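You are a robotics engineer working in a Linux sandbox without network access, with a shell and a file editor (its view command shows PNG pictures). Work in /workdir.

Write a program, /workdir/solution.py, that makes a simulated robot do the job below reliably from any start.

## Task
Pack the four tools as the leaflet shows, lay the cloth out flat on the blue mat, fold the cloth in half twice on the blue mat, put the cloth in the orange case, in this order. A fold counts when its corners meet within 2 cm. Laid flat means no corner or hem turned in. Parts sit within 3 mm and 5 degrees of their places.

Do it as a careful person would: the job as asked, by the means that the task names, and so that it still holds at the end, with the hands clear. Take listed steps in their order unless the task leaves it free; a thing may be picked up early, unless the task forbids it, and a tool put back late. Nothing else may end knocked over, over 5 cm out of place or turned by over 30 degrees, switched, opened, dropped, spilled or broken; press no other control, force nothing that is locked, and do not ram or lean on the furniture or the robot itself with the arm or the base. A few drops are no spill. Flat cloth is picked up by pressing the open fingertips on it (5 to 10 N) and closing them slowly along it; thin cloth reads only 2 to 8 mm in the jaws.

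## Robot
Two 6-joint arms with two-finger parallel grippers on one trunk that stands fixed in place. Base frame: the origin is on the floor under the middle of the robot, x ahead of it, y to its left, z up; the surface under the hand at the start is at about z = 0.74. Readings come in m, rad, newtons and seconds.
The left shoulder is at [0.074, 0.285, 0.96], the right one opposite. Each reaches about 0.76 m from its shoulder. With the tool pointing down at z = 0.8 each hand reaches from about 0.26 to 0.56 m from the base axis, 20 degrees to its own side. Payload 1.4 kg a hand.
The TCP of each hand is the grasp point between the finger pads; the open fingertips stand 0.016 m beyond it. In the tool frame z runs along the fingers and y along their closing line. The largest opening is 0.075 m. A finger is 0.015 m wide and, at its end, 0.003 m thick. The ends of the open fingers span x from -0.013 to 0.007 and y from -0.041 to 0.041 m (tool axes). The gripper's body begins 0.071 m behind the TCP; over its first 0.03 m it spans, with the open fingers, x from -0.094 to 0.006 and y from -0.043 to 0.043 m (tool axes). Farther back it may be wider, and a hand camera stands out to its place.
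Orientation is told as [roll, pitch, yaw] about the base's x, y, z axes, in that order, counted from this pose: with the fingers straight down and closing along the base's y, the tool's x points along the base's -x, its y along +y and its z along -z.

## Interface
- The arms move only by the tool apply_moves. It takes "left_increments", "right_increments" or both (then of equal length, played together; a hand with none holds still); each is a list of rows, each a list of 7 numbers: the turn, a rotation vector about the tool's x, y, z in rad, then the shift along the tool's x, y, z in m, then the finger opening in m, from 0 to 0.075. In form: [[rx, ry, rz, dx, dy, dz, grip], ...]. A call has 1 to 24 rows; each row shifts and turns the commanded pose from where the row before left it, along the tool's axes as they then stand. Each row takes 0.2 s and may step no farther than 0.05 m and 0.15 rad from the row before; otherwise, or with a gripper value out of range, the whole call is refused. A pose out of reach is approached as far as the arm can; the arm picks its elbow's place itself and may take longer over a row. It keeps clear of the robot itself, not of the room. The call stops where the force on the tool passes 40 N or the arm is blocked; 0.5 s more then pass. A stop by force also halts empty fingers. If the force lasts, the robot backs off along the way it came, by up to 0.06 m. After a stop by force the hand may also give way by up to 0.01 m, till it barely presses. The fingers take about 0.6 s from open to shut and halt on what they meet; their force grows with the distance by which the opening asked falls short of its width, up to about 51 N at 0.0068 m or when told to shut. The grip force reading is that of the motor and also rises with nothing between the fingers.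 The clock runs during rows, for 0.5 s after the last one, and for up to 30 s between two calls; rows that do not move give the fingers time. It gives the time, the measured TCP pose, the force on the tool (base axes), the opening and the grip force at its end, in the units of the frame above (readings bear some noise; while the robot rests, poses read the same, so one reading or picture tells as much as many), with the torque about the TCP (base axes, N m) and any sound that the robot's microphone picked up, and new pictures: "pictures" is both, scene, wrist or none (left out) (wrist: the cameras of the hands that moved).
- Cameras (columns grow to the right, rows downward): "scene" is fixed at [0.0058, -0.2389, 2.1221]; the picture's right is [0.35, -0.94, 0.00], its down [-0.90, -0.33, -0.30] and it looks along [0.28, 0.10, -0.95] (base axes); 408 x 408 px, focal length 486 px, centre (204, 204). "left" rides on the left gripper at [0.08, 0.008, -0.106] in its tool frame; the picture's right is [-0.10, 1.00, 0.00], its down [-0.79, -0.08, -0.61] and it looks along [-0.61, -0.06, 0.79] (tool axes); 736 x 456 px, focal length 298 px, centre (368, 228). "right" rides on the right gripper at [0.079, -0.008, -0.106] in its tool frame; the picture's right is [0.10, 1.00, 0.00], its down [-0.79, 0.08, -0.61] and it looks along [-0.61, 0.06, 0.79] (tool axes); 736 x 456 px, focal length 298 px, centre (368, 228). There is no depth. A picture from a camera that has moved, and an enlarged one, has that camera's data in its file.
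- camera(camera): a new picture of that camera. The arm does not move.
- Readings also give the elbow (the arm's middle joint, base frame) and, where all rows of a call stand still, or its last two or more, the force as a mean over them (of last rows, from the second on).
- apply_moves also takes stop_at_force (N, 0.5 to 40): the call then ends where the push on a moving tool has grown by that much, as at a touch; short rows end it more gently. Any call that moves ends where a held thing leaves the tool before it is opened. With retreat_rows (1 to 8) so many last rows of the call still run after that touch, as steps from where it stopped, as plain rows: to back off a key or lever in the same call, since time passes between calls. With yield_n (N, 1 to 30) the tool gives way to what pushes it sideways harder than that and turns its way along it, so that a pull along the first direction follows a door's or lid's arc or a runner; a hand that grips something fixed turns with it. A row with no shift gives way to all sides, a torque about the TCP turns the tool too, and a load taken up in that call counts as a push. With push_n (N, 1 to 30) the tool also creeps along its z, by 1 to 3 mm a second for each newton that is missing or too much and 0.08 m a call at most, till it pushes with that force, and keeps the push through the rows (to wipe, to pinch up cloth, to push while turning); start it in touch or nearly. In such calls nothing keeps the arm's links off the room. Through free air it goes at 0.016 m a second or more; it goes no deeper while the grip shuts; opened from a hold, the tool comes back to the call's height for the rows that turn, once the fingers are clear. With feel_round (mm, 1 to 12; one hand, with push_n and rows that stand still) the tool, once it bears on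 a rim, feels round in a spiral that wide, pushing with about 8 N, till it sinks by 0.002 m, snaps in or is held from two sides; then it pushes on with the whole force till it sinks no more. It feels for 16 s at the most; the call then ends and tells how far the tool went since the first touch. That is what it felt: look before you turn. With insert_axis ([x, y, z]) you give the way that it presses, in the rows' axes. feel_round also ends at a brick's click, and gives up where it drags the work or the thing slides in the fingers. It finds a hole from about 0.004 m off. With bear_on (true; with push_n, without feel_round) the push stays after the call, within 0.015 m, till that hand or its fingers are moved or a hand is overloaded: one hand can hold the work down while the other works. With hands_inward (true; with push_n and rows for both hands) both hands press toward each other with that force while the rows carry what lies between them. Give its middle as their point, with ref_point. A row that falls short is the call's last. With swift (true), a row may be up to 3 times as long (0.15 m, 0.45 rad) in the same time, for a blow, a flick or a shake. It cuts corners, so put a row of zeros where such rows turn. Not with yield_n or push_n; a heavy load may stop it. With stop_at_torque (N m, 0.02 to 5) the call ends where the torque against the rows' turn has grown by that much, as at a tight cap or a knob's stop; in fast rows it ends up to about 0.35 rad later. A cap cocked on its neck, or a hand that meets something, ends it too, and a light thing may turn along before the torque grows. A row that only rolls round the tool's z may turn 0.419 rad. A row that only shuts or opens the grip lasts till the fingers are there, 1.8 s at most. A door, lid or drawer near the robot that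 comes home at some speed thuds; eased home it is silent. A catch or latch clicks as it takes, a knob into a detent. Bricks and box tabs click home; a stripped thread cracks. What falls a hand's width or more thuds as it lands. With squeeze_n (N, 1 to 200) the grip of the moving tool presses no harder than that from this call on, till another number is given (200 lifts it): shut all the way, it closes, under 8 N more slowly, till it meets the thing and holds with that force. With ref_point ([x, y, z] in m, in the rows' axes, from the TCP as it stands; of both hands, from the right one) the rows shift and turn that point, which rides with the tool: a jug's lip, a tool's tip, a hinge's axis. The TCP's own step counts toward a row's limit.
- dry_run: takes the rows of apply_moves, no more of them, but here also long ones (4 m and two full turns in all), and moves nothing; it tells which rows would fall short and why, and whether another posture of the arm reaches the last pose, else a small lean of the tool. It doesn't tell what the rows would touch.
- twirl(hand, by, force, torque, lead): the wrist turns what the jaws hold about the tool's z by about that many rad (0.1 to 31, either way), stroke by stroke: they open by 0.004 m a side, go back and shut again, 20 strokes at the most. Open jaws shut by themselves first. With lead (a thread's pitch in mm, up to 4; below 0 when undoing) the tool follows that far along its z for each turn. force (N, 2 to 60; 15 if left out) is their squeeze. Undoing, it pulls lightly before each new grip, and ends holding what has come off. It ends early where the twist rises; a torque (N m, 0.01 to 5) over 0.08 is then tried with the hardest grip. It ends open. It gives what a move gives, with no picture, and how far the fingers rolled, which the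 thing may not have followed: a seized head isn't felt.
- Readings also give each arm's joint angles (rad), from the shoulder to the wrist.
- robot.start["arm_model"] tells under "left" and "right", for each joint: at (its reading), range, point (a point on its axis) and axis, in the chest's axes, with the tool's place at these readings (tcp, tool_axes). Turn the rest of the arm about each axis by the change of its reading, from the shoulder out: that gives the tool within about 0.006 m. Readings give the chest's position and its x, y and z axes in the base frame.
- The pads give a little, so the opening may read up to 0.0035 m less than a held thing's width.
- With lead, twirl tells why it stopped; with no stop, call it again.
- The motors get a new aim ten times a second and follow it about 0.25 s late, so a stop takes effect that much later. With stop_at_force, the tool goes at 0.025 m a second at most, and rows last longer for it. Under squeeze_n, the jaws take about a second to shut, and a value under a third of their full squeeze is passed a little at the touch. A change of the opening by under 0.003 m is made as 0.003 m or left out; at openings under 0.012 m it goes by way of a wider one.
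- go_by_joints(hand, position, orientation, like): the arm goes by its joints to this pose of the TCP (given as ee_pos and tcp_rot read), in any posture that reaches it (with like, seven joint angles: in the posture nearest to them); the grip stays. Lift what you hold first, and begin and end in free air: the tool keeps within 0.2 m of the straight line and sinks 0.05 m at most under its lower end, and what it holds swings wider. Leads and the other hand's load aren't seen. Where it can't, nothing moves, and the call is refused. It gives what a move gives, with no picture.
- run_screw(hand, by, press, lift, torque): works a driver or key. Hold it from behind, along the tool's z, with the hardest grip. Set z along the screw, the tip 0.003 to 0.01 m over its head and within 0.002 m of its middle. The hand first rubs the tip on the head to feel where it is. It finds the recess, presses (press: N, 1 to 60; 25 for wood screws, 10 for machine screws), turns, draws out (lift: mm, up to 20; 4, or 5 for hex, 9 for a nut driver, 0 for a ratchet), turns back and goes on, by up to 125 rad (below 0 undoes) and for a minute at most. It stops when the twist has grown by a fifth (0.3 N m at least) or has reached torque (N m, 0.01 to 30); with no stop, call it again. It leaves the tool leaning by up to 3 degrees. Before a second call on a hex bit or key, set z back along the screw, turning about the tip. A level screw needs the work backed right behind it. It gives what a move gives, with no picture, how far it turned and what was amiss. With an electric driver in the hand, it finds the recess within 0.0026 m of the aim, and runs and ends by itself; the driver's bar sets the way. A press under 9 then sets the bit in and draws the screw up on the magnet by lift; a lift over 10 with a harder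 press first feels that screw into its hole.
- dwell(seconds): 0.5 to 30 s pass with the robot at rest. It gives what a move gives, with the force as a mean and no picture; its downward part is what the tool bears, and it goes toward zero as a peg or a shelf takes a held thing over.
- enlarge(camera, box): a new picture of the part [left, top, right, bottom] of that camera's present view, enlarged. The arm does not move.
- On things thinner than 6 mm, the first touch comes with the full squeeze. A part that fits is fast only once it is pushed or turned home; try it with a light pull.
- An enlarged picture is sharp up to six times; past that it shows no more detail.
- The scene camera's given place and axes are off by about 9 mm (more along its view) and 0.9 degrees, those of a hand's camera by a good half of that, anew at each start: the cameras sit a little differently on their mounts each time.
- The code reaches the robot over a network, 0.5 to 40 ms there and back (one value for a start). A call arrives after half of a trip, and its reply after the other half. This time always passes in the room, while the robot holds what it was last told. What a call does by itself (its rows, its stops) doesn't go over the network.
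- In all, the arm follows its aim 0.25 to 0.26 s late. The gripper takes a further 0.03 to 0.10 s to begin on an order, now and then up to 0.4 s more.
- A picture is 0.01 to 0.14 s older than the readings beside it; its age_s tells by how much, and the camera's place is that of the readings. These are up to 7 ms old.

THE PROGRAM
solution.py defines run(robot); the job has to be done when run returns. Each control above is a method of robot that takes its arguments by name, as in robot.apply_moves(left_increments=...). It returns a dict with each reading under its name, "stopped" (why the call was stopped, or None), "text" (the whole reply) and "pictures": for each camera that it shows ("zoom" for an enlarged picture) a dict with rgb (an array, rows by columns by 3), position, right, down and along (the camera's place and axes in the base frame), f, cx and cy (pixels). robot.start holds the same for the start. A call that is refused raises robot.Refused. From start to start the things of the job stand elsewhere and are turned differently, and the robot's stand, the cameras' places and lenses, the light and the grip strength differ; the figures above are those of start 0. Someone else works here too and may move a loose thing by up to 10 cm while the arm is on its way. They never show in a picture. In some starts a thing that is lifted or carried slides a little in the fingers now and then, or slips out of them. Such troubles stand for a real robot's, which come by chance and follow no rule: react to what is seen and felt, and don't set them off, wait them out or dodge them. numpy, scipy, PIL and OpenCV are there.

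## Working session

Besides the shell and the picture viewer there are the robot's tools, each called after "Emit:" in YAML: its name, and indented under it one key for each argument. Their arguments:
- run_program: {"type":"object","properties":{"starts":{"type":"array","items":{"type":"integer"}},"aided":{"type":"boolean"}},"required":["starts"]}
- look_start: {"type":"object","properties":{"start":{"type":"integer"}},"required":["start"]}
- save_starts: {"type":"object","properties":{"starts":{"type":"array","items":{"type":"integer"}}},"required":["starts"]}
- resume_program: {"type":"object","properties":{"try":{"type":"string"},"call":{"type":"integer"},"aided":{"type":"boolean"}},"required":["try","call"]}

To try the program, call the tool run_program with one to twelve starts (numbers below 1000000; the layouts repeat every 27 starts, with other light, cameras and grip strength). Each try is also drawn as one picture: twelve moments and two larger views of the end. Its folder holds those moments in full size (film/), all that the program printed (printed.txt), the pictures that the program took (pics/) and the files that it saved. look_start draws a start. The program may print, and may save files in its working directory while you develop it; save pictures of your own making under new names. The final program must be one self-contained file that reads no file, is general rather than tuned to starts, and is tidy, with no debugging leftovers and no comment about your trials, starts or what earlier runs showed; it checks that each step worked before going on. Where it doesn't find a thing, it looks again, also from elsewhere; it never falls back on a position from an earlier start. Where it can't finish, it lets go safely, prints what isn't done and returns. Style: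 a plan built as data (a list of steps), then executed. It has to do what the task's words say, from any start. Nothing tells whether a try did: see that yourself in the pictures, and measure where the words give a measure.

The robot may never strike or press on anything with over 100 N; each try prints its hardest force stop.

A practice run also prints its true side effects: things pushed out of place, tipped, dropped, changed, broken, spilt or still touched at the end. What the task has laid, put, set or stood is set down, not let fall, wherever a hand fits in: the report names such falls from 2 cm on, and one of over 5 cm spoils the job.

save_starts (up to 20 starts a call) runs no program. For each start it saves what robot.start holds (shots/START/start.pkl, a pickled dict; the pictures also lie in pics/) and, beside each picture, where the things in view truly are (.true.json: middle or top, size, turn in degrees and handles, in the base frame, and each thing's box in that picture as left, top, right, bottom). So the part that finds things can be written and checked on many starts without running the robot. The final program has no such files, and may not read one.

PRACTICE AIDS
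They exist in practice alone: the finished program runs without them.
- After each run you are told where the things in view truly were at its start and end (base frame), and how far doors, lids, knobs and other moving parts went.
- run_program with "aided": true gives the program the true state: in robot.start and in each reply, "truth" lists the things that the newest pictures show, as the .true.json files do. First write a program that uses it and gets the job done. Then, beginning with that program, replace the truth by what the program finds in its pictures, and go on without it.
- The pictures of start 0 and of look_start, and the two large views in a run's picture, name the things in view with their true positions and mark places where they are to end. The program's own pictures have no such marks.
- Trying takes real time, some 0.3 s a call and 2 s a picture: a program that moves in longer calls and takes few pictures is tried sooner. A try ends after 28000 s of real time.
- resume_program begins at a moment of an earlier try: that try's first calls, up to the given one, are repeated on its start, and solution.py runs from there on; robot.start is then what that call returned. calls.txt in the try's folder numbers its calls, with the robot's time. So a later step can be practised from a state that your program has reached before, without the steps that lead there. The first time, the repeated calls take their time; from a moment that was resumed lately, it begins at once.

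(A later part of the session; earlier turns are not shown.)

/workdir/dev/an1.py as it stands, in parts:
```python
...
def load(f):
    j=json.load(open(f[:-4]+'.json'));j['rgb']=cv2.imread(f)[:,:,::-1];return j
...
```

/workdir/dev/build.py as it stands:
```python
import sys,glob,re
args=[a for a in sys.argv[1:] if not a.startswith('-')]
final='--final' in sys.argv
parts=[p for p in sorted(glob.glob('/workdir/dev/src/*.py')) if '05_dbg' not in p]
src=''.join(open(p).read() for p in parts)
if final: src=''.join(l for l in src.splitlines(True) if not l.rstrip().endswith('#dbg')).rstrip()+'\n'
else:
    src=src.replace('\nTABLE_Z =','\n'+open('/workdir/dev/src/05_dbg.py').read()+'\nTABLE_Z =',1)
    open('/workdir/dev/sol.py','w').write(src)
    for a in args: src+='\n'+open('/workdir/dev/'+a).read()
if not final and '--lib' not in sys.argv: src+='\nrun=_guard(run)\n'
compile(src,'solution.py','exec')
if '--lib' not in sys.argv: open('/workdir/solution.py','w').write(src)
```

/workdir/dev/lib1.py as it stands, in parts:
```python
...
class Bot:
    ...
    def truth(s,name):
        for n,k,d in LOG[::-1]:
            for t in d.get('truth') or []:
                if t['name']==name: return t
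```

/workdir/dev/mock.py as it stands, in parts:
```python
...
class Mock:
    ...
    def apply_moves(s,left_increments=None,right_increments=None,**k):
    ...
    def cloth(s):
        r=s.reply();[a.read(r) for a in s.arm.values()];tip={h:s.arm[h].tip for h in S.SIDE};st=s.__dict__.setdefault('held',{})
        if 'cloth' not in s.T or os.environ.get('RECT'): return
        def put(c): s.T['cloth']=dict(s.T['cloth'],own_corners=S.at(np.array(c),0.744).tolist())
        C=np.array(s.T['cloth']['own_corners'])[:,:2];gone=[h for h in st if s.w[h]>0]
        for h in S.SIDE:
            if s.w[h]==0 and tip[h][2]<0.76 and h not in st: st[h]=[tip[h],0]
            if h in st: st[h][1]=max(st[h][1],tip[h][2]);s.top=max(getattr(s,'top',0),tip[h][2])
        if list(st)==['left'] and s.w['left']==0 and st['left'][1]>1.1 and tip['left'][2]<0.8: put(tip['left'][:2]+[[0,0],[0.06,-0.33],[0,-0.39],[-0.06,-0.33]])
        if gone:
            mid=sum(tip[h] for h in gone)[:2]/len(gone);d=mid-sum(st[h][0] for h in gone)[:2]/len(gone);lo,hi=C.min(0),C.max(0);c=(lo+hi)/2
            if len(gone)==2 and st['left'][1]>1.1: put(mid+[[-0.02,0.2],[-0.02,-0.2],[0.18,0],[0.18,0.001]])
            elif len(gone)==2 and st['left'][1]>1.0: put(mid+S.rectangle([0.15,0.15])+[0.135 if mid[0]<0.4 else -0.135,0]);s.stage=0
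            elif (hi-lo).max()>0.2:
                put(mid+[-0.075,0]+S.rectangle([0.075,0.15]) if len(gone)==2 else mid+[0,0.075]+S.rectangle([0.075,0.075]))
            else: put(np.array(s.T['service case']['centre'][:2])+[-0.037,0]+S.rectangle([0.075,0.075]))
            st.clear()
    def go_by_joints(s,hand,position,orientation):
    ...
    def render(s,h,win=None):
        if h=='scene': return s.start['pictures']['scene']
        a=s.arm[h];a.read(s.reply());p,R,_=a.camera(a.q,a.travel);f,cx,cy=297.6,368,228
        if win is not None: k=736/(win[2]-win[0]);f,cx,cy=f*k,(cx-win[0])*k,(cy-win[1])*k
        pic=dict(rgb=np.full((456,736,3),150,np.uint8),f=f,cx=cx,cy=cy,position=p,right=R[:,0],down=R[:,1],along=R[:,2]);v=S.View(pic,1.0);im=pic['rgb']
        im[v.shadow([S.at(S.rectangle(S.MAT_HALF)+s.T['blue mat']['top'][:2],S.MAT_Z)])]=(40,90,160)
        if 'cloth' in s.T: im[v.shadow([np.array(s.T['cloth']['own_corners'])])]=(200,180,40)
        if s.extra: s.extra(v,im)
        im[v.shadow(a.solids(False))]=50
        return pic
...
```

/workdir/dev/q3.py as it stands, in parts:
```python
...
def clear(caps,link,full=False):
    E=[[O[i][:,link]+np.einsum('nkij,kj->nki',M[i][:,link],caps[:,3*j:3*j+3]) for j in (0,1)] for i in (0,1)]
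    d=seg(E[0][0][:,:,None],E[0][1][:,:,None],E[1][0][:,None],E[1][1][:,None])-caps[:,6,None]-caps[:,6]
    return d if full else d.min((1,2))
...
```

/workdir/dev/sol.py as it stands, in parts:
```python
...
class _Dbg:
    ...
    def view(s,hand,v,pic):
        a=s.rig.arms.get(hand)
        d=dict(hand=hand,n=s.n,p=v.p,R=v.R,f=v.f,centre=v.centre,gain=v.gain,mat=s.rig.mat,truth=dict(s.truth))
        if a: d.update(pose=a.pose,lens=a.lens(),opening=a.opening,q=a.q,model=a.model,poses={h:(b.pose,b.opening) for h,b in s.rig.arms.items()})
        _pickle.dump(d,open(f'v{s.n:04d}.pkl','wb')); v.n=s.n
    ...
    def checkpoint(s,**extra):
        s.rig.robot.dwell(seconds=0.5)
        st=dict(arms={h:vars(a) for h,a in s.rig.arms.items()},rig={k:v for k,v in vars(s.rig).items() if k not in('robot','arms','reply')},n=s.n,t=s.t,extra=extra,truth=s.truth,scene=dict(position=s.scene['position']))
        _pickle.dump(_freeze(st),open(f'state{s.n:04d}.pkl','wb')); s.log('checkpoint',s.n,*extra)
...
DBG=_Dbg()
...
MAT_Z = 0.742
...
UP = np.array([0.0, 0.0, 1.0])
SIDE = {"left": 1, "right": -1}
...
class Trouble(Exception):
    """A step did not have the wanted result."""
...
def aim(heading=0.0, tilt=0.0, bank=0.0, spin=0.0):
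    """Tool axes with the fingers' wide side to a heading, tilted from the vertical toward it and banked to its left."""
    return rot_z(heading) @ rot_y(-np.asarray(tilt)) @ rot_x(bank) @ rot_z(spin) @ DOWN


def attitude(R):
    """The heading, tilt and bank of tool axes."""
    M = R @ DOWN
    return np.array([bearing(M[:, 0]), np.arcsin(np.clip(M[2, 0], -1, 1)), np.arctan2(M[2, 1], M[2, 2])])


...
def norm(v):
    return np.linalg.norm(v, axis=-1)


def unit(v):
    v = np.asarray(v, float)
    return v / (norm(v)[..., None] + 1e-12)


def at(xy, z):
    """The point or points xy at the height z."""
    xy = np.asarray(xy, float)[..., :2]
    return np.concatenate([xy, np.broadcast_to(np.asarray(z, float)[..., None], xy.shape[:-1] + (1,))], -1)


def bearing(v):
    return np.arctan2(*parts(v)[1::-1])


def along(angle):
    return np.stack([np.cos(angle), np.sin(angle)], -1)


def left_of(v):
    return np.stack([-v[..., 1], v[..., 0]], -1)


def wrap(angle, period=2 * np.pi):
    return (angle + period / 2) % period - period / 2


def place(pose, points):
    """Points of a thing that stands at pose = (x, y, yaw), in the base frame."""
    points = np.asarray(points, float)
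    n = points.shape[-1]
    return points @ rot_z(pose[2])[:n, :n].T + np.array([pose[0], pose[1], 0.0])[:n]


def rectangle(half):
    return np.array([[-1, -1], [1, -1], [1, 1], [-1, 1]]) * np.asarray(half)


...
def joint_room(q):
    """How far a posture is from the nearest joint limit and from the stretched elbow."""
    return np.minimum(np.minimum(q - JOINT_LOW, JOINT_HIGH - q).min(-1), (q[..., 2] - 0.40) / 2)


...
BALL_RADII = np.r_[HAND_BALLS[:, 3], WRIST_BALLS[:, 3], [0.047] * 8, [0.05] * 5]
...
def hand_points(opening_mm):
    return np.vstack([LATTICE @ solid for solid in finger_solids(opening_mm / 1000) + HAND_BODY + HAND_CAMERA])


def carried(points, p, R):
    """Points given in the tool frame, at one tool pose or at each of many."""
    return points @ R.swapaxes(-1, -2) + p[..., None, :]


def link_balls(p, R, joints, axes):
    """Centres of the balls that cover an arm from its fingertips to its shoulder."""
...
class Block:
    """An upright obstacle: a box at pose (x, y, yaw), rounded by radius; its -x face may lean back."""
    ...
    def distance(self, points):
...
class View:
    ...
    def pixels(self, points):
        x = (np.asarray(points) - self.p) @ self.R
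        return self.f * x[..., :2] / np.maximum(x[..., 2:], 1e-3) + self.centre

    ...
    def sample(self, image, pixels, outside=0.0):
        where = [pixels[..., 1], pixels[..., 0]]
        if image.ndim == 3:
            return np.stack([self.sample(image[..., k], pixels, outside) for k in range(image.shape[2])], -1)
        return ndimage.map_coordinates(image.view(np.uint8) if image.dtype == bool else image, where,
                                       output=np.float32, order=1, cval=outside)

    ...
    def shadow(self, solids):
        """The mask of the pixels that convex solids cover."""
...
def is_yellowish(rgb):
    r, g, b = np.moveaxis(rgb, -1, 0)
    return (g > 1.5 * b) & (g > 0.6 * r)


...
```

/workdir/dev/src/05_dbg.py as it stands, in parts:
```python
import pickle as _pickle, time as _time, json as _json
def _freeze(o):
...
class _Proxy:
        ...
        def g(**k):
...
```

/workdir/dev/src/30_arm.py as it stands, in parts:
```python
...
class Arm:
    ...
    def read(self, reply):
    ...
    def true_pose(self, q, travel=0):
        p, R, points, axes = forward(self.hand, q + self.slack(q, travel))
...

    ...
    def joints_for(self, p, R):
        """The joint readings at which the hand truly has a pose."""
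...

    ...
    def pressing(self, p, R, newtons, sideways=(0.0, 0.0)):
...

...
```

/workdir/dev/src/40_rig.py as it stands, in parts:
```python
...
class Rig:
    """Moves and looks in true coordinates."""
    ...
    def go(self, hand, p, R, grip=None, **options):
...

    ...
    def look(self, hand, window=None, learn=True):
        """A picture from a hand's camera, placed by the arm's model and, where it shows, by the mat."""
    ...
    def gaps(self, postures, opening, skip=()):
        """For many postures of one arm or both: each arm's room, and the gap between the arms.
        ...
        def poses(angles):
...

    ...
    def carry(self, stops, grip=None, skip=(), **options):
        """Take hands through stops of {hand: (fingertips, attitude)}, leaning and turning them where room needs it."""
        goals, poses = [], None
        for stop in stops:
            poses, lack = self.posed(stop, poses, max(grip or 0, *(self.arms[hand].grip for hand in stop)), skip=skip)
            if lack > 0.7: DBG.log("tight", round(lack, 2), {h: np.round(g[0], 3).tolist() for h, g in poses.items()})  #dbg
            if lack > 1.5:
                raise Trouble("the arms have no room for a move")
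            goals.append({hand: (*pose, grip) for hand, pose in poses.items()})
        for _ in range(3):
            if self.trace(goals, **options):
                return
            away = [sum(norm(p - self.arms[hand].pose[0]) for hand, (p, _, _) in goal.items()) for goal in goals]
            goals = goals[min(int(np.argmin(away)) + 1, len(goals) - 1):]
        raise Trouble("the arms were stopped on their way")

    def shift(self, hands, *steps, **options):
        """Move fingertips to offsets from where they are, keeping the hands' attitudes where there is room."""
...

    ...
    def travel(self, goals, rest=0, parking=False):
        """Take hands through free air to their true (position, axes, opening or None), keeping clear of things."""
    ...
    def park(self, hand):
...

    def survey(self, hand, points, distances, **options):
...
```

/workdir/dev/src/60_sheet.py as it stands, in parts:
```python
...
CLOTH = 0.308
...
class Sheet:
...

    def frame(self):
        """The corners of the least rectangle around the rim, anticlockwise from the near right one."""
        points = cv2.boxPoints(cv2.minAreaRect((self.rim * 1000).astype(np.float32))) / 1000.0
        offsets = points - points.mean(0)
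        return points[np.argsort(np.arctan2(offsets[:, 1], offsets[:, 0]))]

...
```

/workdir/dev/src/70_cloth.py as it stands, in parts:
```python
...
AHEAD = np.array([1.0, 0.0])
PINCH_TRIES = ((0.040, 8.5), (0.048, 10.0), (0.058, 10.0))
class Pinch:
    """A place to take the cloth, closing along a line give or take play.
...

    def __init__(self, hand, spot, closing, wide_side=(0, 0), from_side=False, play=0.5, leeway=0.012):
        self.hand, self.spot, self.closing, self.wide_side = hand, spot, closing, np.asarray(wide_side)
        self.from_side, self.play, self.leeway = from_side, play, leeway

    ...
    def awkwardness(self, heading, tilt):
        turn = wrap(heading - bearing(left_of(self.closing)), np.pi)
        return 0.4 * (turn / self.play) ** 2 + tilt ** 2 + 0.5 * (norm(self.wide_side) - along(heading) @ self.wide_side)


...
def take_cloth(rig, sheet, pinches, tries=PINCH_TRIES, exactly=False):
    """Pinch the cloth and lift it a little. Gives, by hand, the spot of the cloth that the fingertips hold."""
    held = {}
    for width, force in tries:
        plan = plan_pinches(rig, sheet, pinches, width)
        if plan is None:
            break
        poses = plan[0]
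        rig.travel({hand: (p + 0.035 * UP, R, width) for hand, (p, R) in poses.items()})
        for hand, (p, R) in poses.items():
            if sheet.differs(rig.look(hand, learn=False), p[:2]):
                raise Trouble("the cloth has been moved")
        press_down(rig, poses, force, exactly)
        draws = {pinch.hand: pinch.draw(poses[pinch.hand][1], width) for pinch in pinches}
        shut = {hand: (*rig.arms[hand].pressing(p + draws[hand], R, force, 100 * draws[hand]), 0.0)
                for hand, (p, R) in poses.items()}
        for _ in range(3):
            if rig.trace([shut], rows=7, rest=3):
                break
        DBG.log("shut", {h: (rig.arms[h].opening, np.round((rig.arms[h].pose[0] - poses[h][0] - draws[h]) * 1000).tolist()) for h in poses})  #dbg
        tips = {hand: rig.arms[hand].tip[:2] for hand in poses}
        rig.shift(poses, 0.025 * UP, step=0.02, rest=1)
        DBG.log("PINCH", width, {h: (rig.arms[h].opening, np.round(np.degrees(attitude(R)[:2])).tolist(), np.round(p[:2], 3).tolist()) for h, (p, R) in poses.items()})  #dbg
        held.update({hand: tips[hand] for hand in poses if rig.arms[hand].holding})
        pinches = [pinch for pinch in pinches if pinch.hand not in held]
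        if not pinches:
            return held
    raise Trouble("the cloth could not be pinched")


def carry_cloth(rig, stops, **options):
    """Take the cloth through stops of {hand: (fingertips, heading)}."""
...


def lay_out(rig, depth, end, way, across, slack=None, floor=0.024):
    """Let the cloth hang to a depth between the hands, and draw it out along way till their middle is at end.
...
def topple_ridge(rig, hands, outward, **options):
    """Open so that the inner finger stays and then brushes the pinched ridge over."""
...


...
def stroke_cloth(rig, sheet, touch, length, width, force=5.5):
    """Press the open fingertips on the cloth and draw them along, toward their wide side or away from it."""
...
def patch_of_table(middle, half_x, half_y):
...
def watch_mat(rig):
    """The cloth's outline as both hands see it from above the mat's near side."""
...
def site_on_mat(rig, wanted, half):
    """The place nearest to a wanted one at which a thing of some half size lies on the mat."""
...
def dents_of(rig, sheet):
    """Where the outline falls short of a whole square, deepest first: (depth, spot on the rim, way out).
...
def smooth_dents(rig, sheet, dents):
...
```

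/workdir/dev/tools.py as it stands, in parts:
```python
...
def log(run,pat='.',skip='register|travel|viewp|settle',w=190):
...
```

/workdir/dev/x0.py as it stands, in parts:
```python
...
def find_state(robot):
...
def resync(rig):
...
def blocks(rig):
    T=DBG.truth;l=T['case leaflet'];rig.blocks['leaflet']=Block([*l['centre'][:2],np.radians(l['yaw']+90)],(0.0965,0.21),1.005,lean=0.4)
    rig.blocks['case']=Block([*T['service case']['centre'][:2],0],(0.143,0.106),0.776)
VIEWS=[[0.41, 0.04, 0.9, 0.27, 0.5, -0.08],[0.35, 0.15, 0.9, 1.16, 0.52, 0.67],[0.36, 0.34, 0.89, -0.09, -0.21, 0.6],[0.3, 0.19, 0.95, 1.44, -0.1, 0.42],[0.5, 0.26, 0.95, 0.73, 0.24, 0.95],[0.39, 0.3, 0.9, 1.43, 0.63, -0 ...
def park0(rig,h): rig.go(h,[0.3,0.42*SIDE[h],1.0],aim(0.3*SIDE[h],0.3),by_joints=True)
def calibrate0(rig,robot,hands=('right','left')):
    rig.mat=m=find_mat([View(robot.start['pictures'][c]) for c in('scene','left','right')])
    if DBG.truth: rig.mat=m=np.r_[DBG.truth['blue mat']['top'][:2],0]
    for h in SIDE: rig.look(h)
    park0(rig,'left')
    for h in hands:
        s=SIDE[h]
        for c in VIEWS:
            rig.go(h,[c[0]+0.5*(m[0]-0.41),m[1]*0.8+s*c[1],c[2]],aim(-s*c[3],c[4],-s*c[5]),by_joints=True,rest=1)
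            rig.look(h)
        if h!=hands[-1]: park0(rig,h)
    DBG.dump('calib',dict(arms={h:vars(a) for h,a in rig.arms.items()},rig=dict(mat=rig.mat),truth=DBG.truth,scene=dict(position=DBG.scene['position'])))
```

```bash
cd /workdir/dev; python - <<'E'
s=open('src/70_cloth.py').read()
s=s.replace("from_side=False, play=0.5, leeway=0.012):","from_side=False, play=0.5, leeway=0.012, tilt=0.0):").replace("self.from_side, self.play, self.leeway = from_side, play, leeway","self.from_side, self.play, self.leeway, self.tilt = from_side, play, leeway, tilt")
s=s.replace("return 0.4 * (turn / self.play) ** 2 + tilt ** 2 + 0.5 * (norm(self.wide_side) - along(heading) @ self.wide_side)",
"return (0.4 * (turn / self.play) ** 2 + (tilt - self.tilt) ** 2\n                + 0.5 * (norm(self.wide_side) - along(heading) @ self.wide_side))")
open('src/70_cloth.py','w').write(s)
E
cat > src/75_fold.py <<'E'
# ------------------------------------------------ folding and stowing the cloth

SLANT = along(np.radians(55))


def fold_once(rig, sheet):
    """Lift the cloth by its middle line and lay it down doubled, slanted so that both hands get at its short middle line."""
    near_right, far_right, far_left, near_left = sheet.frame()
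    middles = {"right": (near_right + far_right) / 2, "left": (near_left + far_left) / 2}
    across = unit(middles["left"] - middles["right"])
    take_cloth(rig, sheet, [Pinch(hand, middles[hand] - 0.018 * SIDE[hand] * across - 0.005 * left_of(across), left_of(across),
                                  -2 * SIDE[hand] * across, play=0.1, leeway=0.0) for hand in SIDE], exactly=True)
    half = (np.abs(left_of(SLANT)) / 2 + SLANT / 4) * CLOTH
    site = site_on_mat(rig, [0.385, 0.02 + rig.mat[1] / 3], half)
    lay_out(rig, CLOTH / 2 - 0.015, site + (CLOTH / 4 - 0.015) * SLANT, SLANT, left_of(SLANT), slack=-0.004, floor=0.008)
    topple_ridge(rig, SIDE, SLANT)
    return watch_mat(rig)


def edge_is_up(view, spot, inward):
    """Whether the mat shows where the cloth's edge lay."""
    points = spot + np.array([a * inward + b * left_of(inward) for a in (0.004, 0.008, 0.012) for b in (-0.005, 0, 0.005)])
    share = view.sample(is_yellowish(view.rgb), view.pixels(at(points, MAT_Z))).mean()
    DBG.log("edge yellow", share)  #dbg
    return share < 0.5


def fold_again(rig, sheet):
    """Lift the doubled cloth by its short middle line. A pinch takes one layer, so the open edge's lower one is bared."""
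    frame = sheet.frame(SLANT)
    open_edge, crease = (frame[0] + frame[3]) / 2, (frame[1] + frame[2]) / 2
    inward = unit(crease - open_edge)
    open_edge = open_edge - min(sheet.depth([open_edge])[0], 0) * inward
    rig.park("left")
    for attempt in range(4):
        if attempt:
            stroke_cloth(rig, sheet, Pinch("right", open_edge + 0.03 * inward, -left_of(inward), 2 * inward, play=0.1, leeway=0.0, tilt=0.3),
                         0.024, 0.046, force=4.5)
            rig.look("right", learn=False)  #dbg
        pinch = Pinch("right", open_edge + (0.016 if attempt else 0.012) * inward, left_of(inward), 2 * inward, play=0.1, leeway=0.0, tilt=0.4)
        try:
            take_cloth(rig, sheet, [pinch], PINCH_TRIES[:1], exactly=True)
        except Trouble:
            rig.look("right", learn=False)  #dbg
            continue
        if edge_is_up(rig.look("right", learn=False), open_edge, inward):
            break
        unpinch(rig, "right")
    else:
        raise Trouble("the lower layer could not be pinched")
    take_cloth(rig, sheet, [Pinch("left", crease - 0.016 * inward, left_of(inward), -0.5 * inward, play=0.1, leeway=0.0)], exactly=True)
    DBG.checkpoint()  #dbg
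    site = site_on_mat(rig, [0.38, -0.02], CLOTH / 4 + 0.02)
    lay_out(rig, CLOTH / 2 - 0.015, site + (CLOTH / 4 - 0.015) * AHEAD, AHEAD, left_of(AHEAD), slack=-0.004, floor=0.012)
    for hand in SIDE: rig.look(hand, learn=False)  #dbg
    topple_ridge(rig, SIDE, AHEAD)
    return watch_mat(rig)


def unpinch(rig, hand, width=0.044):
    """Set a pinched ridge down and spread it again."""
    arm = rig.arms[hand]
    p, R = arm.pose
    pose = arm.pressing(p + (MAT_Z + 0.004 - arm.tip[2]) * UP, R, 5.0)
    rig.go(hand, *pose, step=0.015)
    rig.go(hand, *pose, width, rows=5, rest=1)
    rig.shift([hand], 0.035 * UP)


def stow_cloth(rig, sheet, middle):
    """Push the folded cloth's spine up into a ridge, which takes all layers, and lay the cloth in the case."""
    frame = sheet.frame()
    spine, inward = frame[1:3].mean(0), left_of(unit(frame[2] - frame[1]))
    spine = spine - min(sheet.depth([spine])[0], 0) * inward
    rig.park("left")
    take_cloth(rig, sheet, [Pinch("right", spine - 0.017 * inward, inward, -2 * left_of(inward), from_side=True, play=0.1, leeway=0.0)],
               ((0.052, 7.0), (0.06, 8.5)), exactly=True)
    rig.look("right", learn=False)  #dbg
    arm, way, depth = rig.arms["right"], -left_of(AHEAD), CLOTH / 2 - 0.018
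    heading, tip = attitude(arm.pose[1])[0], arm.tip
    last = heading + wrap(bearing(way) - bearing(-inward))
    carry_cloth(rig, [{"right": stop} for stop in (
        (tip + at(0.3 * depth * inward, 0.5 * depth), heading), (at(tip[:2] + 0.5 * depth * inward, MAT_Z + depth + 0.06), heading))], step=0.025, rest=1)
    rig.survey("left", [arm.tip, arm.tip - depth * UP], (0.25, 0.35), upright=-0.5); DBG.cloth("packet hung")  #dbg
    rig.look("right", learn=False)  #dbg
    carry_cloth(rig, [{"right": (at(middle - 0.13 * way, MAT_Z + depth + 0.06), last)}], step=0.025, rest=2)
    carry_cloth(rig, [{"right": (at(middle + y * way, MAT_Z + z), last)} for y, z in (
        (-0.085, depth + 0.035), (-0.075, depth), (-0.02, 0.58 * depth), (0.035, 0.03), (0.052, 0.016))], step=0.018)
    rig.look("right", learn=False); DBG.cloth("in case")  #dbg
    rig.shift(["right"], at(0.01 * way, 0.0), grip=0.022, rows=4, rest=1)
    rig.shift(["right"], at(0.008 * way, 0.008), at(0.008 * way, 0.08), step=0.018)
    DBG.cloth("stowed")  #dbg


E
python - <<'E'
s=open('/workdir/dev/src/60_sheet.py').read()
s=s.replace('''    def frame(self):
        """The corners of the least rectangle around the rim, anticlockwise from the near right one."""''','''    def frame(self, ahead=(1.0, 0.0)):
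        """The corners of the least rectangle around the rim, anticlockwise from the near right one, facing ahead."""''')
s=s.replace("np.argsort(np.arctan2(offsets[:, 1], offsets[:, 0]))","np.argsort(wrap(bearing(offsets) - bearing(ahead)))")
open('/workdir/dev/src/60_sheet.py','w').write(s)
s=open('/workdir/dev/x0.py').read()
s=s.replace("    rig.blocks['case']=Block([*T['service case']['centre'][:2],0],(0.143,0.106),0.776)",
"""    c=np.array(T['service case']['centre'][:2])
    for k,(d,h) in enumerate((((0,.104),(.143,.002)),((0,-.104),(.143,.002)),((-.141,0),(.002,.106)),((.104,0),(.039,.106)))): rig.blocks['case%d'%k]=Block([*(c+d),0],h,0.776)
    rig.blocks['packed']=Block([c[0]+0.102,c[1],0],(0.026,0.095),0.85)
    rig.blocks['tray']=Block([rig.mat[0]+0.02,rig.mat[1]+0.585,0],(0.085,0.065),0.77)
    rig.blocks['tools']=Block([0.67,-0.42,0],(0.12,0.25),0.85)""")
s=s.replace("def park0(rig,h): rig.go(h,[0.3,0.42*SIDE[h],1.0],aim(0.3*SIDE[h],0.3),by_joints=True)","def park0(rig,h): rig.park(h)")
s=s.replace("rig.go(h,[c[0]+0.5*(m[0]-0.41),m[1]*0.8+s*c[1],c[2]],aim(-s*c[3],c[4],-s*c[5]),by_joints=True,rest=1)","rig.travel({h:([c[0]+0.5*(m[0]-0.41),m[1]*0.8+s*c[1],c[2]],aim(-s*c[3],c[4],0,-s*c[5]),None)},rest=1)")
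open('/workdir/dev/x0.py','w').write(s)
# mock: richer cloth stand-in
s=open('/workdir/dev/mock.py').read()
a=s.index("            if len(gone)==2 and st['left'][1]>1.1");b=s.index("            st.clear()")
s=s[:a]+'''            ln=S.unit((tip['left']-tip['right'])[:2]);rect=lambda m,w,hf:put(S.place([*m,S.bearing(w)],S.rectangle(hf)))
            if gone==['right'] and 'left' in st and st['left'][1]>1.1 and st['right'][1]>0.9:
                put([tip['left'][:2],tip['right'][:2],*[(tip['left']+tip['right'])[:2]/2+[0.2,e] for e in(0,0.001)]]);del st['right'];return
            if len(gone)==2 and st['left'][1]>1.0: put(mid+S.rectangle([0.153,0.153])+[0.135 if mid[0]<0.4 else -0.135,0])
            elif len(gone)==2 and st['left'][1]>0.9: w=-S.left_of(ln);rect(mid-0.065*w,w,[0.077,0.154 if S.norm(tip['left']-tip['right'])>0.2 else 0.077])
            elif gone==['right'] and st['right'][1]>0.9: put(np.array(s.T['service case']['centre'][:2])+[-0.037,0]+S.rectangle([0.075,0.075]))
'''+s[b:]
s=s.replace("put(tip['left'][:2]+[[0,0],[0.06,-0.33],[0,-0.39],[-0.06,-0.33]])","put(tip['left'][:2]+[[0,0],[-0.03,-0.27],[-0.1,-0.31],[-0.14,-0.24]]) if not getattr(s,'drawn',0) else 0;s.drawn=1")
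s=s.replace("        if s.extra:","        if s.w[h]==0 and 0.76<a.tip[2]<0.78: im[v.shadow([S.at(a.tip[:2]+S.rectangle([0.02,0.02]),S.MAT_Z)])]=(40,90,160)\n        if s.extra:")
open('/workdir/dev/mock.py','w').write(s)
E
cat > e14.py <<'E'
def run(robot):
    rig,_=find_state(robot);resync(rig);blocks(rig);sheet=watch_mat(rig);dents=dents_of(rig,sheet)
    if dents:
        smooth_dents(rig,sheet,dents);sheet=watch_mat(rig);dents_of(rig,sheet)
    sheet=fold_once(rig,sheet);DBG.checkpoint()
    sheet=fold_again(rig,sheet);DBG.checkpoint()
    stow_cloth(rig,sheet,np.array(DBG.truth['service case']['centre'][:2])-[0.037,0])
    rig.survey('right',patch_of_table(np.array(DBG.truth['service case']['centre'][:2])-[0.037,0],0.1,0.1),(0.2,0.3),upright=2)
    a=rig.arms['left'];rig.park('left');p0=a.reading[0]
    for d in(1,-1):
        r=rig.robot.apply_moves(left_increments=[[0,0,0,*map(float,a.command[1].T@[0,0,0.04*d]),0.0]]*3,pictures='none');a.read(r);DBG.log('short test',a.reading[0]-p0)
E
python build.py x0.py e14.py; python mock.py 012_start21:75; python -c "
from tools import *
log('/tmp/mock',skip='register|viewp|settle|cloth')"
```

```text
r/runs/012_start21/state0075.pkl
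EXC Trouble('the arms have no room for a move') [70, 1627, 1572, 1181, 843]
012_start21:75 sim 87 cpu 6
77 travel [left right] .0 .04 .061
80 flat? [.225 .309] [22 18 4 2 6 8 17 5] .68 -.038 .11
80 plan [[-83.0 1.0] [-263.0 -1.0]] .0 .0
80 travel [left right] .0 .004 .016
85 pressed {left: [-2.0 -1.0 .0] right: [-3.0 -.0 .0]}
86 shut {left: (.002 [-2.0 -1.0 .0]) right: (.002 [-3.0 -.0 .0])}
87 PINCH .04 {left: (.002 [-83.0 1.0] [.452 .198]) right: (.002 [97.0 -1.0] [.483 -.073])}
91 travel [left right] .0 .006 .027
94 travel [left] .0 .022 .043
97 checkpoint 97
97 travel [left] .0 .025 .046
98 plan [[55.0 23.0]] .0 .0
98 travel [right] .0 .004 .018
102 pressed {right: [-3.0 -4.0 -2.0]}
103 shut {right: (.002 [-3.0 -4.0 -2.0])}
104 PINCH .04 {right: (.002 [55.0 23.0] [.413 -.006])}
105 edge yellow .0
105 plan [[235.0 27.0]] .02 .23
105 travel [left] .0 .004 .014
109 pressed {left: [-2.0 3.0 -4.0]}
110 shut {left: (.002 [-2.0 3.0 -4.0])}
111 PINCH .04 {left: (.002 [-125.0 27.0] [.493 .109])}
112 checkpoint 112
118 travel [left right] .09 .002 .02
122 checkpoint 122
122 travel [left] .0 .057 .078
123 plan [[90.0 .0]] .0 -.0
123 travel [right] .0 .001 .016
127 pressed {right: [-1.0 -2.0 .0]}
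128 shut {right: (.002 [-18.0 -5.0 .0])}
129 PINCH .052 {right: (.002 [90.0 .0] [.456 -.02])}
131 travel [left] .0 .029 .05
135 tight 1.22 {right: [.388 -.31 .788]}
135 tight 1.93 {right: [.378 -.327 .771]}
135 Traceback (most recent call last):
 File "/workdir/solution.py" line 70 in run
 try: f(robot)
 ~^^^^^^^
 File "/workdir/solution.py" line 1627 in run
 ~~~~~~~~~~^^^^^^^^^^^^^^^^^^^^^^^^^^^^^^^^^^^^^^^^^^^^^^^^^^^^^^^^^^^^^^^^^^^^^^^
 ~~~~~~~~~~~^^^^^^^^^^^^^^^^^^^^^^^^^^^^^^^^^^^^^^^^^^^^^^^^^^^^^^^^^^^^^^^^^^^^^^^
 (-.085 depth + .035) (-.075 depth) (-.02 .58 * depth) (.035 .03) (.052 .016))] step=.018)
 ^^^^^^^^^^^^^^^^^^^^^^^^^^^^^^^^^^^^^^^^^^^^^^^^^^^^^^^^^^^^^^^^^^^^^^^^^^^^^^^^^^^^^^^^^^^^^^^^^^^^^^^^^^^^^
 rig.carry([{hand: (tip (heading 0 0)) for hand (tip heading) in stop.items()} for stop in stops] **options)
 ~~~~~~~~~^^^^^^^^^^^^^^^^^^^^^^^^^^^^^^^^^^^^^^^^^^^^^^^^^^^^^^^^^^^^^^^^^^^^^^^^^^^^^^^^^^^^^^^^^^^^^^^^^^^^^^^^
 File "/workdir/solution.py" line 843 in carry
 raise Trouble("the arms have no room for a move")
<run_path>.Trouble: the arms have no room for a move
```

```bash
cd /workdir/dev; cat > q1.py <<'E'
from tools import *
for f in sorted(glob.glob('/workdir/runs/01[2-9]*/state*.pkl')+glob.glob('/workdir/runs/020*/state*.pkl')+glob.glob('/workdir/runs/021_start18/state*.pkl')):
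    st=pickle.load(open(f,'rb'));c=st['truth'].get('cloth')
    if c and (c['lies_open']>0.85 or '012_start21' in f): print(f[14:],st.get('t'),c['lies_open'],(np.array(c['own_corners'])[:,:2]*1000).astype(int).tolist())
import mock
m=mock.Mock(21);os.chdir('/tmp/mock');rig=Rig(m);DBG.truth.update(m.T);rig.mat=np.array([0.46,0.06,0]);exec(open('/workdir/dev/x0.py').read());blocks(rig)
a=rig.arms['right'];R=aim();p=np.array([.378,-.327,.787]);q=a.joints_for(p,R);print(q,joint_room(q),rig.gaps({'right':q},0))
for k,b in rig.blocks.items(): print(k,round(b.distance(carried(hand_points(0),p,R)).min(),3),round((b.distance(link_balls(*a.true_pose(q)))-BALL_RADII).min(),3))
E
python q1.py; cat e11.py; grep -c . ../runs/02[0]*/calls.txt ../runs/019*/calls.txt
```

```text
012_start21/state0023.pkl None 0.27 [[417, 384], [435, 223], [362, -26], [409, 205]]
012_start21/state0045.pkl None 0.4 [[289, 207], [418, 36], [309, -167], [417, 47]]
012_start21/state0075.pkl None 0.83 [[342, 193], [556, 229], [585, -75], [365, -80]]
019_start21/state0108.pkl 149.7 0.91 [[265, 219], [570, 192], [552, -93], [263, -95]]
019_start21/state0133.pkl 181.4 0.93 [[277, 202], [587, 198], [585, -105], [275, -101]]
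019_start21/state0145.pkl 198.8 0.93 [[277, 202], [588, 198], [587, -107], [275, -101]]
019_start21/state0161.pkl 226.0 0.94 [[261, 198], [577, 198], [568, -112], [254, -95]]
021_start18/state0127.pkl 235.2 0.88 [[280, -101], [266, 199], [542, 173], [566, -67]]
021_start18/state0151.pkl 275.3 0.9 [[255, -96], [285, 178], [572, 177], [548, -113]]
021_start18/state0196.pkl 345.6 0.97 [[289, -99], [293, 206], [605, 211], [601, -89]]
[-0.074  0.585  1.888  0.674  1.572 -0.074] 0.7441415704045644 [0.025 0.293]
platform 0.122 0.045
trunk 0.212 0.081
leaflet 0.286 0.294
case0 0.129 0.134
case1 0.045 0.037
case2 0.084 0.079
case3 0.062 0.059
packed 0.029 0.025
tray 0.865 0.864
tools 0.078 0.073
def run(robot):
    rig,_=find_state(robot);DBG.n-=1;resync(rig)
    sheet=watch_mat(rig);tr=np.array([1.0,0])
    for i in range(2):
        tr=lay_by_edge(rig,sheet,tr);sheet=watch_mat(rig);DBG.log('flat',lies_flat(rig,sheet));DBG.checkpoint()
    f=sheet.frame()
    draw_edge(rig,sheet,f[1:3],0.05);sheet=watch_mat(rig);DBG.log('flat',lies_flat(rig,sheet));DBG.checkpoint()
    f=sheet.frame()
    draw_edge(rig,sheet,f[[3,0]],0.04);sheet=watch_mat(rig);DBG.log('flat',lies_flat(rig,sheet));DBG.checkpoint()
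    if not lies_flat(rig,sheet): return
    sheet=fold_once(rig,sheet);DBG.checkpoint()
    sheet=fold_again(rig,sheet);DBG.checkpoint()
../runs/020_start21/calls.txt:261
../runs/019_start21/calls.txt:161
```

```bash
cd /workdir/dev; sed -n 132,134p ../runs/019_start21/calls.txt; python - <<'E'
s=open('src/40_rig.py').read()
s=s.replace('''DBG.log("tight", round(lack, 2), {h: np.round(g[0], 3).tolist() for h, g in poses.items()})''','''DBG.log("tight", round(lack, 2), {h: (np.round(g[0], 3).tolist(), np.round(np.degrees(attitude(g[1]))).tolist(), round(joint_room(self.arms[h].joints_for(*g)), 2)) for h, g in poses.items()}, np.round(self.gaps({h: self.arms[h].joints_for(*g) for h, g in poses.items()}, 0), 3))''')
open('src/40_rig.py','w').write(s)
E
sed -i 's/np.round(p\[:2\], 3).tolist()) for h, (p, R) in poses/np.round(p[:2], 3).tolist()) for h, (p, R) in poses/' src/70_cloth.py; sed -i "s/^import pickle as _pickle/np.set_printoptions(legacy='1.25',suppress=True,linewidth=200)\nimport pickle as _pickle/" src/05_dbg.py
python build.py x0.py e14.py; python mock.py 019_start21:133; python -c "
from tools import *
log('/tmp/mock','tight|viewp|flat|TROU',skip='register')"
```

```text
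132 180.1 s camera
133 181.4 s dwell
134 184.5 s apply_moves
r/runs/019_start21/state0133.pkl
EXC Trouble('the arms have no room for a move') [71, 1628, 1573, 1182, 844]
019_start21:133 sim 284 cpu 7
138 flat? [.321 .312] [11 8 4 8 13 1 4 0] 1.014 -.016 -.01
146 flat? [.322 .312] [12 8 4 9 14 1 4 0] 1.016 -.016 -.01
160 viewpoint left [.52 .06 .88] [-1.44 -.06 -.85] 1.0
197 viewpoint left [.31 .1 .84] [-1.68 -1.18 -.02] .5
201 tight 1.22 {right: ([.388 -.31 .788] [.0 .0 -.0] .71)} [-.004 .355]
201 tight 1.93 {right: ([.378 -.327 .771] [2.0 39.0 .0] .43)} [-.017 .362]
```

```bash
cd /workdir/dev; ls; wc -l src/*.py; cat x0.py; cat e14.py
```

```text
an1.py
an2.py
an3.py
build.py
e1.py
e10.py
e11.py
e12.py
e13.py
e14.py
e2.py
e3.py
e3b.py
e4.py
e4b.py
e5.py
e6.py
e7.py
e8.py
e9.py
kin0.py
lib0.py
lib1.py
m1.png
m2.png
mock.py
mont.py
poses.pkl
q1.py
q2.py
q3.py
q4.py
q5.py
sol.py
src
src_old
t1.py
t2.py
t3.py
t4.py
tools.py
views.py
x0.py
   66 src/05_dbg.py
  187 src/10_geometry.py
   82 src/15_shapes.py
  205 src/20_vision.py
  128 src/30_arm.py
  297 src/40_rig.py
  107 src/60_sheet.py
  413 src/70_cloth.py
   94 src/75_fold.py
 1579 total
import glob as _glob
def cached(rig,robot):
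    for f in sorted(_glob.glob('/workdir/runs/*/calib*.pkl'))[::-1]+_glob.glob('/workdir/runs/011_start*/state0028.pkl'):
        st=_thaw(_pickle.load(open(f,'rb')))
        if np.allclose(st['scene']['position'],robot.start['pictures']['scene']['position']):
            for h,a in rig.arms.items():
                for k in('model','spread','sightings'): setattr(a,k,st['arms'][h][k])
            rig.mat=st['rig']['mat'];DBG.truth.update({**st['truth'],**DBG.truth});return True
def find_state(robot):
    best=None
    for f in sorted(_glob.glob('/workdir/runs/*/state*.pkl'))[::-1][:600]:
        st=_pickle.load(open(f,'rb'))
        d=sum(norm(st['arms'][h]['reading'][0]-robot.start[h+'_ee_pos']) for h in SIDE)+abs(st.get('t',robot.start['time_s'])-robot.start['time_s'])*0.002
        if d<0.003 and (best is None or d<best[0]): best=d,f
    print(best[1][-32:]);return DBG.resume(robot,best[1])
def resync(rig):
    for h,a in rig.arms.items():
        p,R=a.reading;r=rig.robot.go_by_joints(hand=h,position=[float(x) for x in p],orientation=[float(x) for x in Rotation.from_matrix(R@DOWN).as_euler('xyz')]);a.command=(p,R);a.read(r)
def blocks(rig):
    T=DBG.truth;l=T['case leaflet'];rig.blocks['leaflet']=Block([*l['centre'][:2],np.radians(l['yaw']+90)],(0.0965,0.21),1.005,lean=0.4)
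    c=np.array(T['service case']['centre'][:2])
    for k,(d,h) in enumerate((((0,.104),(.143,.002)),((0,-.104),(.143,.002)),((-.141,0),(.002,.106)),((.104,0),(.039,.106)))): rig.blocks['case%d'%k]=Block([*(c+d),0],h,0.776)
    rig.blocks['packed']=Block([c[0]+0.102,c[1],0],(0.026,0.095),0.85)
    rig.blocks['tray']=Block([rig.mat[0]+0.02,rig.mat[1]+0.585,0],(0.085,0.065),0.77)
    rig.blocks['tools']=Block([0.67,-0.42,0],(0.12,0.25),0.85)
VIEWS=[[0.41, 0.04, 0.9, 0.27, 0.5, -0.08],[0.35, 0.15, 0.9, 1.16, 0.52, 0.67],[0.36, 0.34, 0.89, -0.09, -0.21, 0.6],[0.3, 0.19, 0.95, 1.44, -0.1, 0.42],[0.5, 0.26, 0.95, 0.73, 0.24, 0.95],[0.39, 0.3, 0.9, 1.43, 0.63, -0.62]]
def park0(rig,h): rig.park(h)
def calibrate0(rig,robot,hands=('right','left')):
    rig.mat=m=find_mat([View(robot.start['pictures'][c]) for c in('scene','left','right')])
    if DBG.truth: rig.mat=m=np.r_[DBG.truth['blue mat']['top'][:2],0]
    for h in SIDE: rig.look(h)
    park0(rig,'left')
    for h in hands:
        s=SIDE[h]
        for c in VIEWS:
            rig.travel({h:([c[0]+0.5*(m[0]-0.41),m[1]*0.8+s*c[1],c[2]],aim(-s*c[3],c[4],0,-s*c[5]),None)},rest=1)
            rig.look(h)
        if h!=hands[-1]: park0(rig,h)
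    DBG.dump('calib',dict(arms={h:vars(a) for h,a in rig.arms.items()},rig=dict(mat=rig.mat),truth=DBG.truth,scene=dict(position=DBG.scene['position'])))
def run(robot):
    rig,_=find_state(robot);resync(rig);blocks(rig);sheet=watch_mat(rig);dents=dents_of(rig,sheet)
    if dents:
        smooth_dents(rig,sheet,dents);sheet=watch_mat(rig);dents_of(rig,sheet)
    sheet=fold_once(rig,sheet);DBG.checkpoint()
    sheet=fold_again(rig,sheet);DBG.checkpoint()
    stow_cloth(rig,sheet,np.array(DBG.truth['service case']['centre'][:2])-[0.037,0])
    rig.survey('right',patch_of_table(np.array(DBG.truth['service case']['centre'][:2])-[0.037,0],0.1,0.1),(0.2,0.3),upright=2)
    a=rig.arms['left'];rig.park('left');p0=a.reading[0]
    for d in(1,-1):
        r=rig.robot.apply_moves(left_increments=[[0,0,0,*map(float,a.command[1].T@[0,0,0.04*d]),0.0]]*3,pictures='none');a.read(r);DBG.log('short test',a.reading[0]-p0)
```

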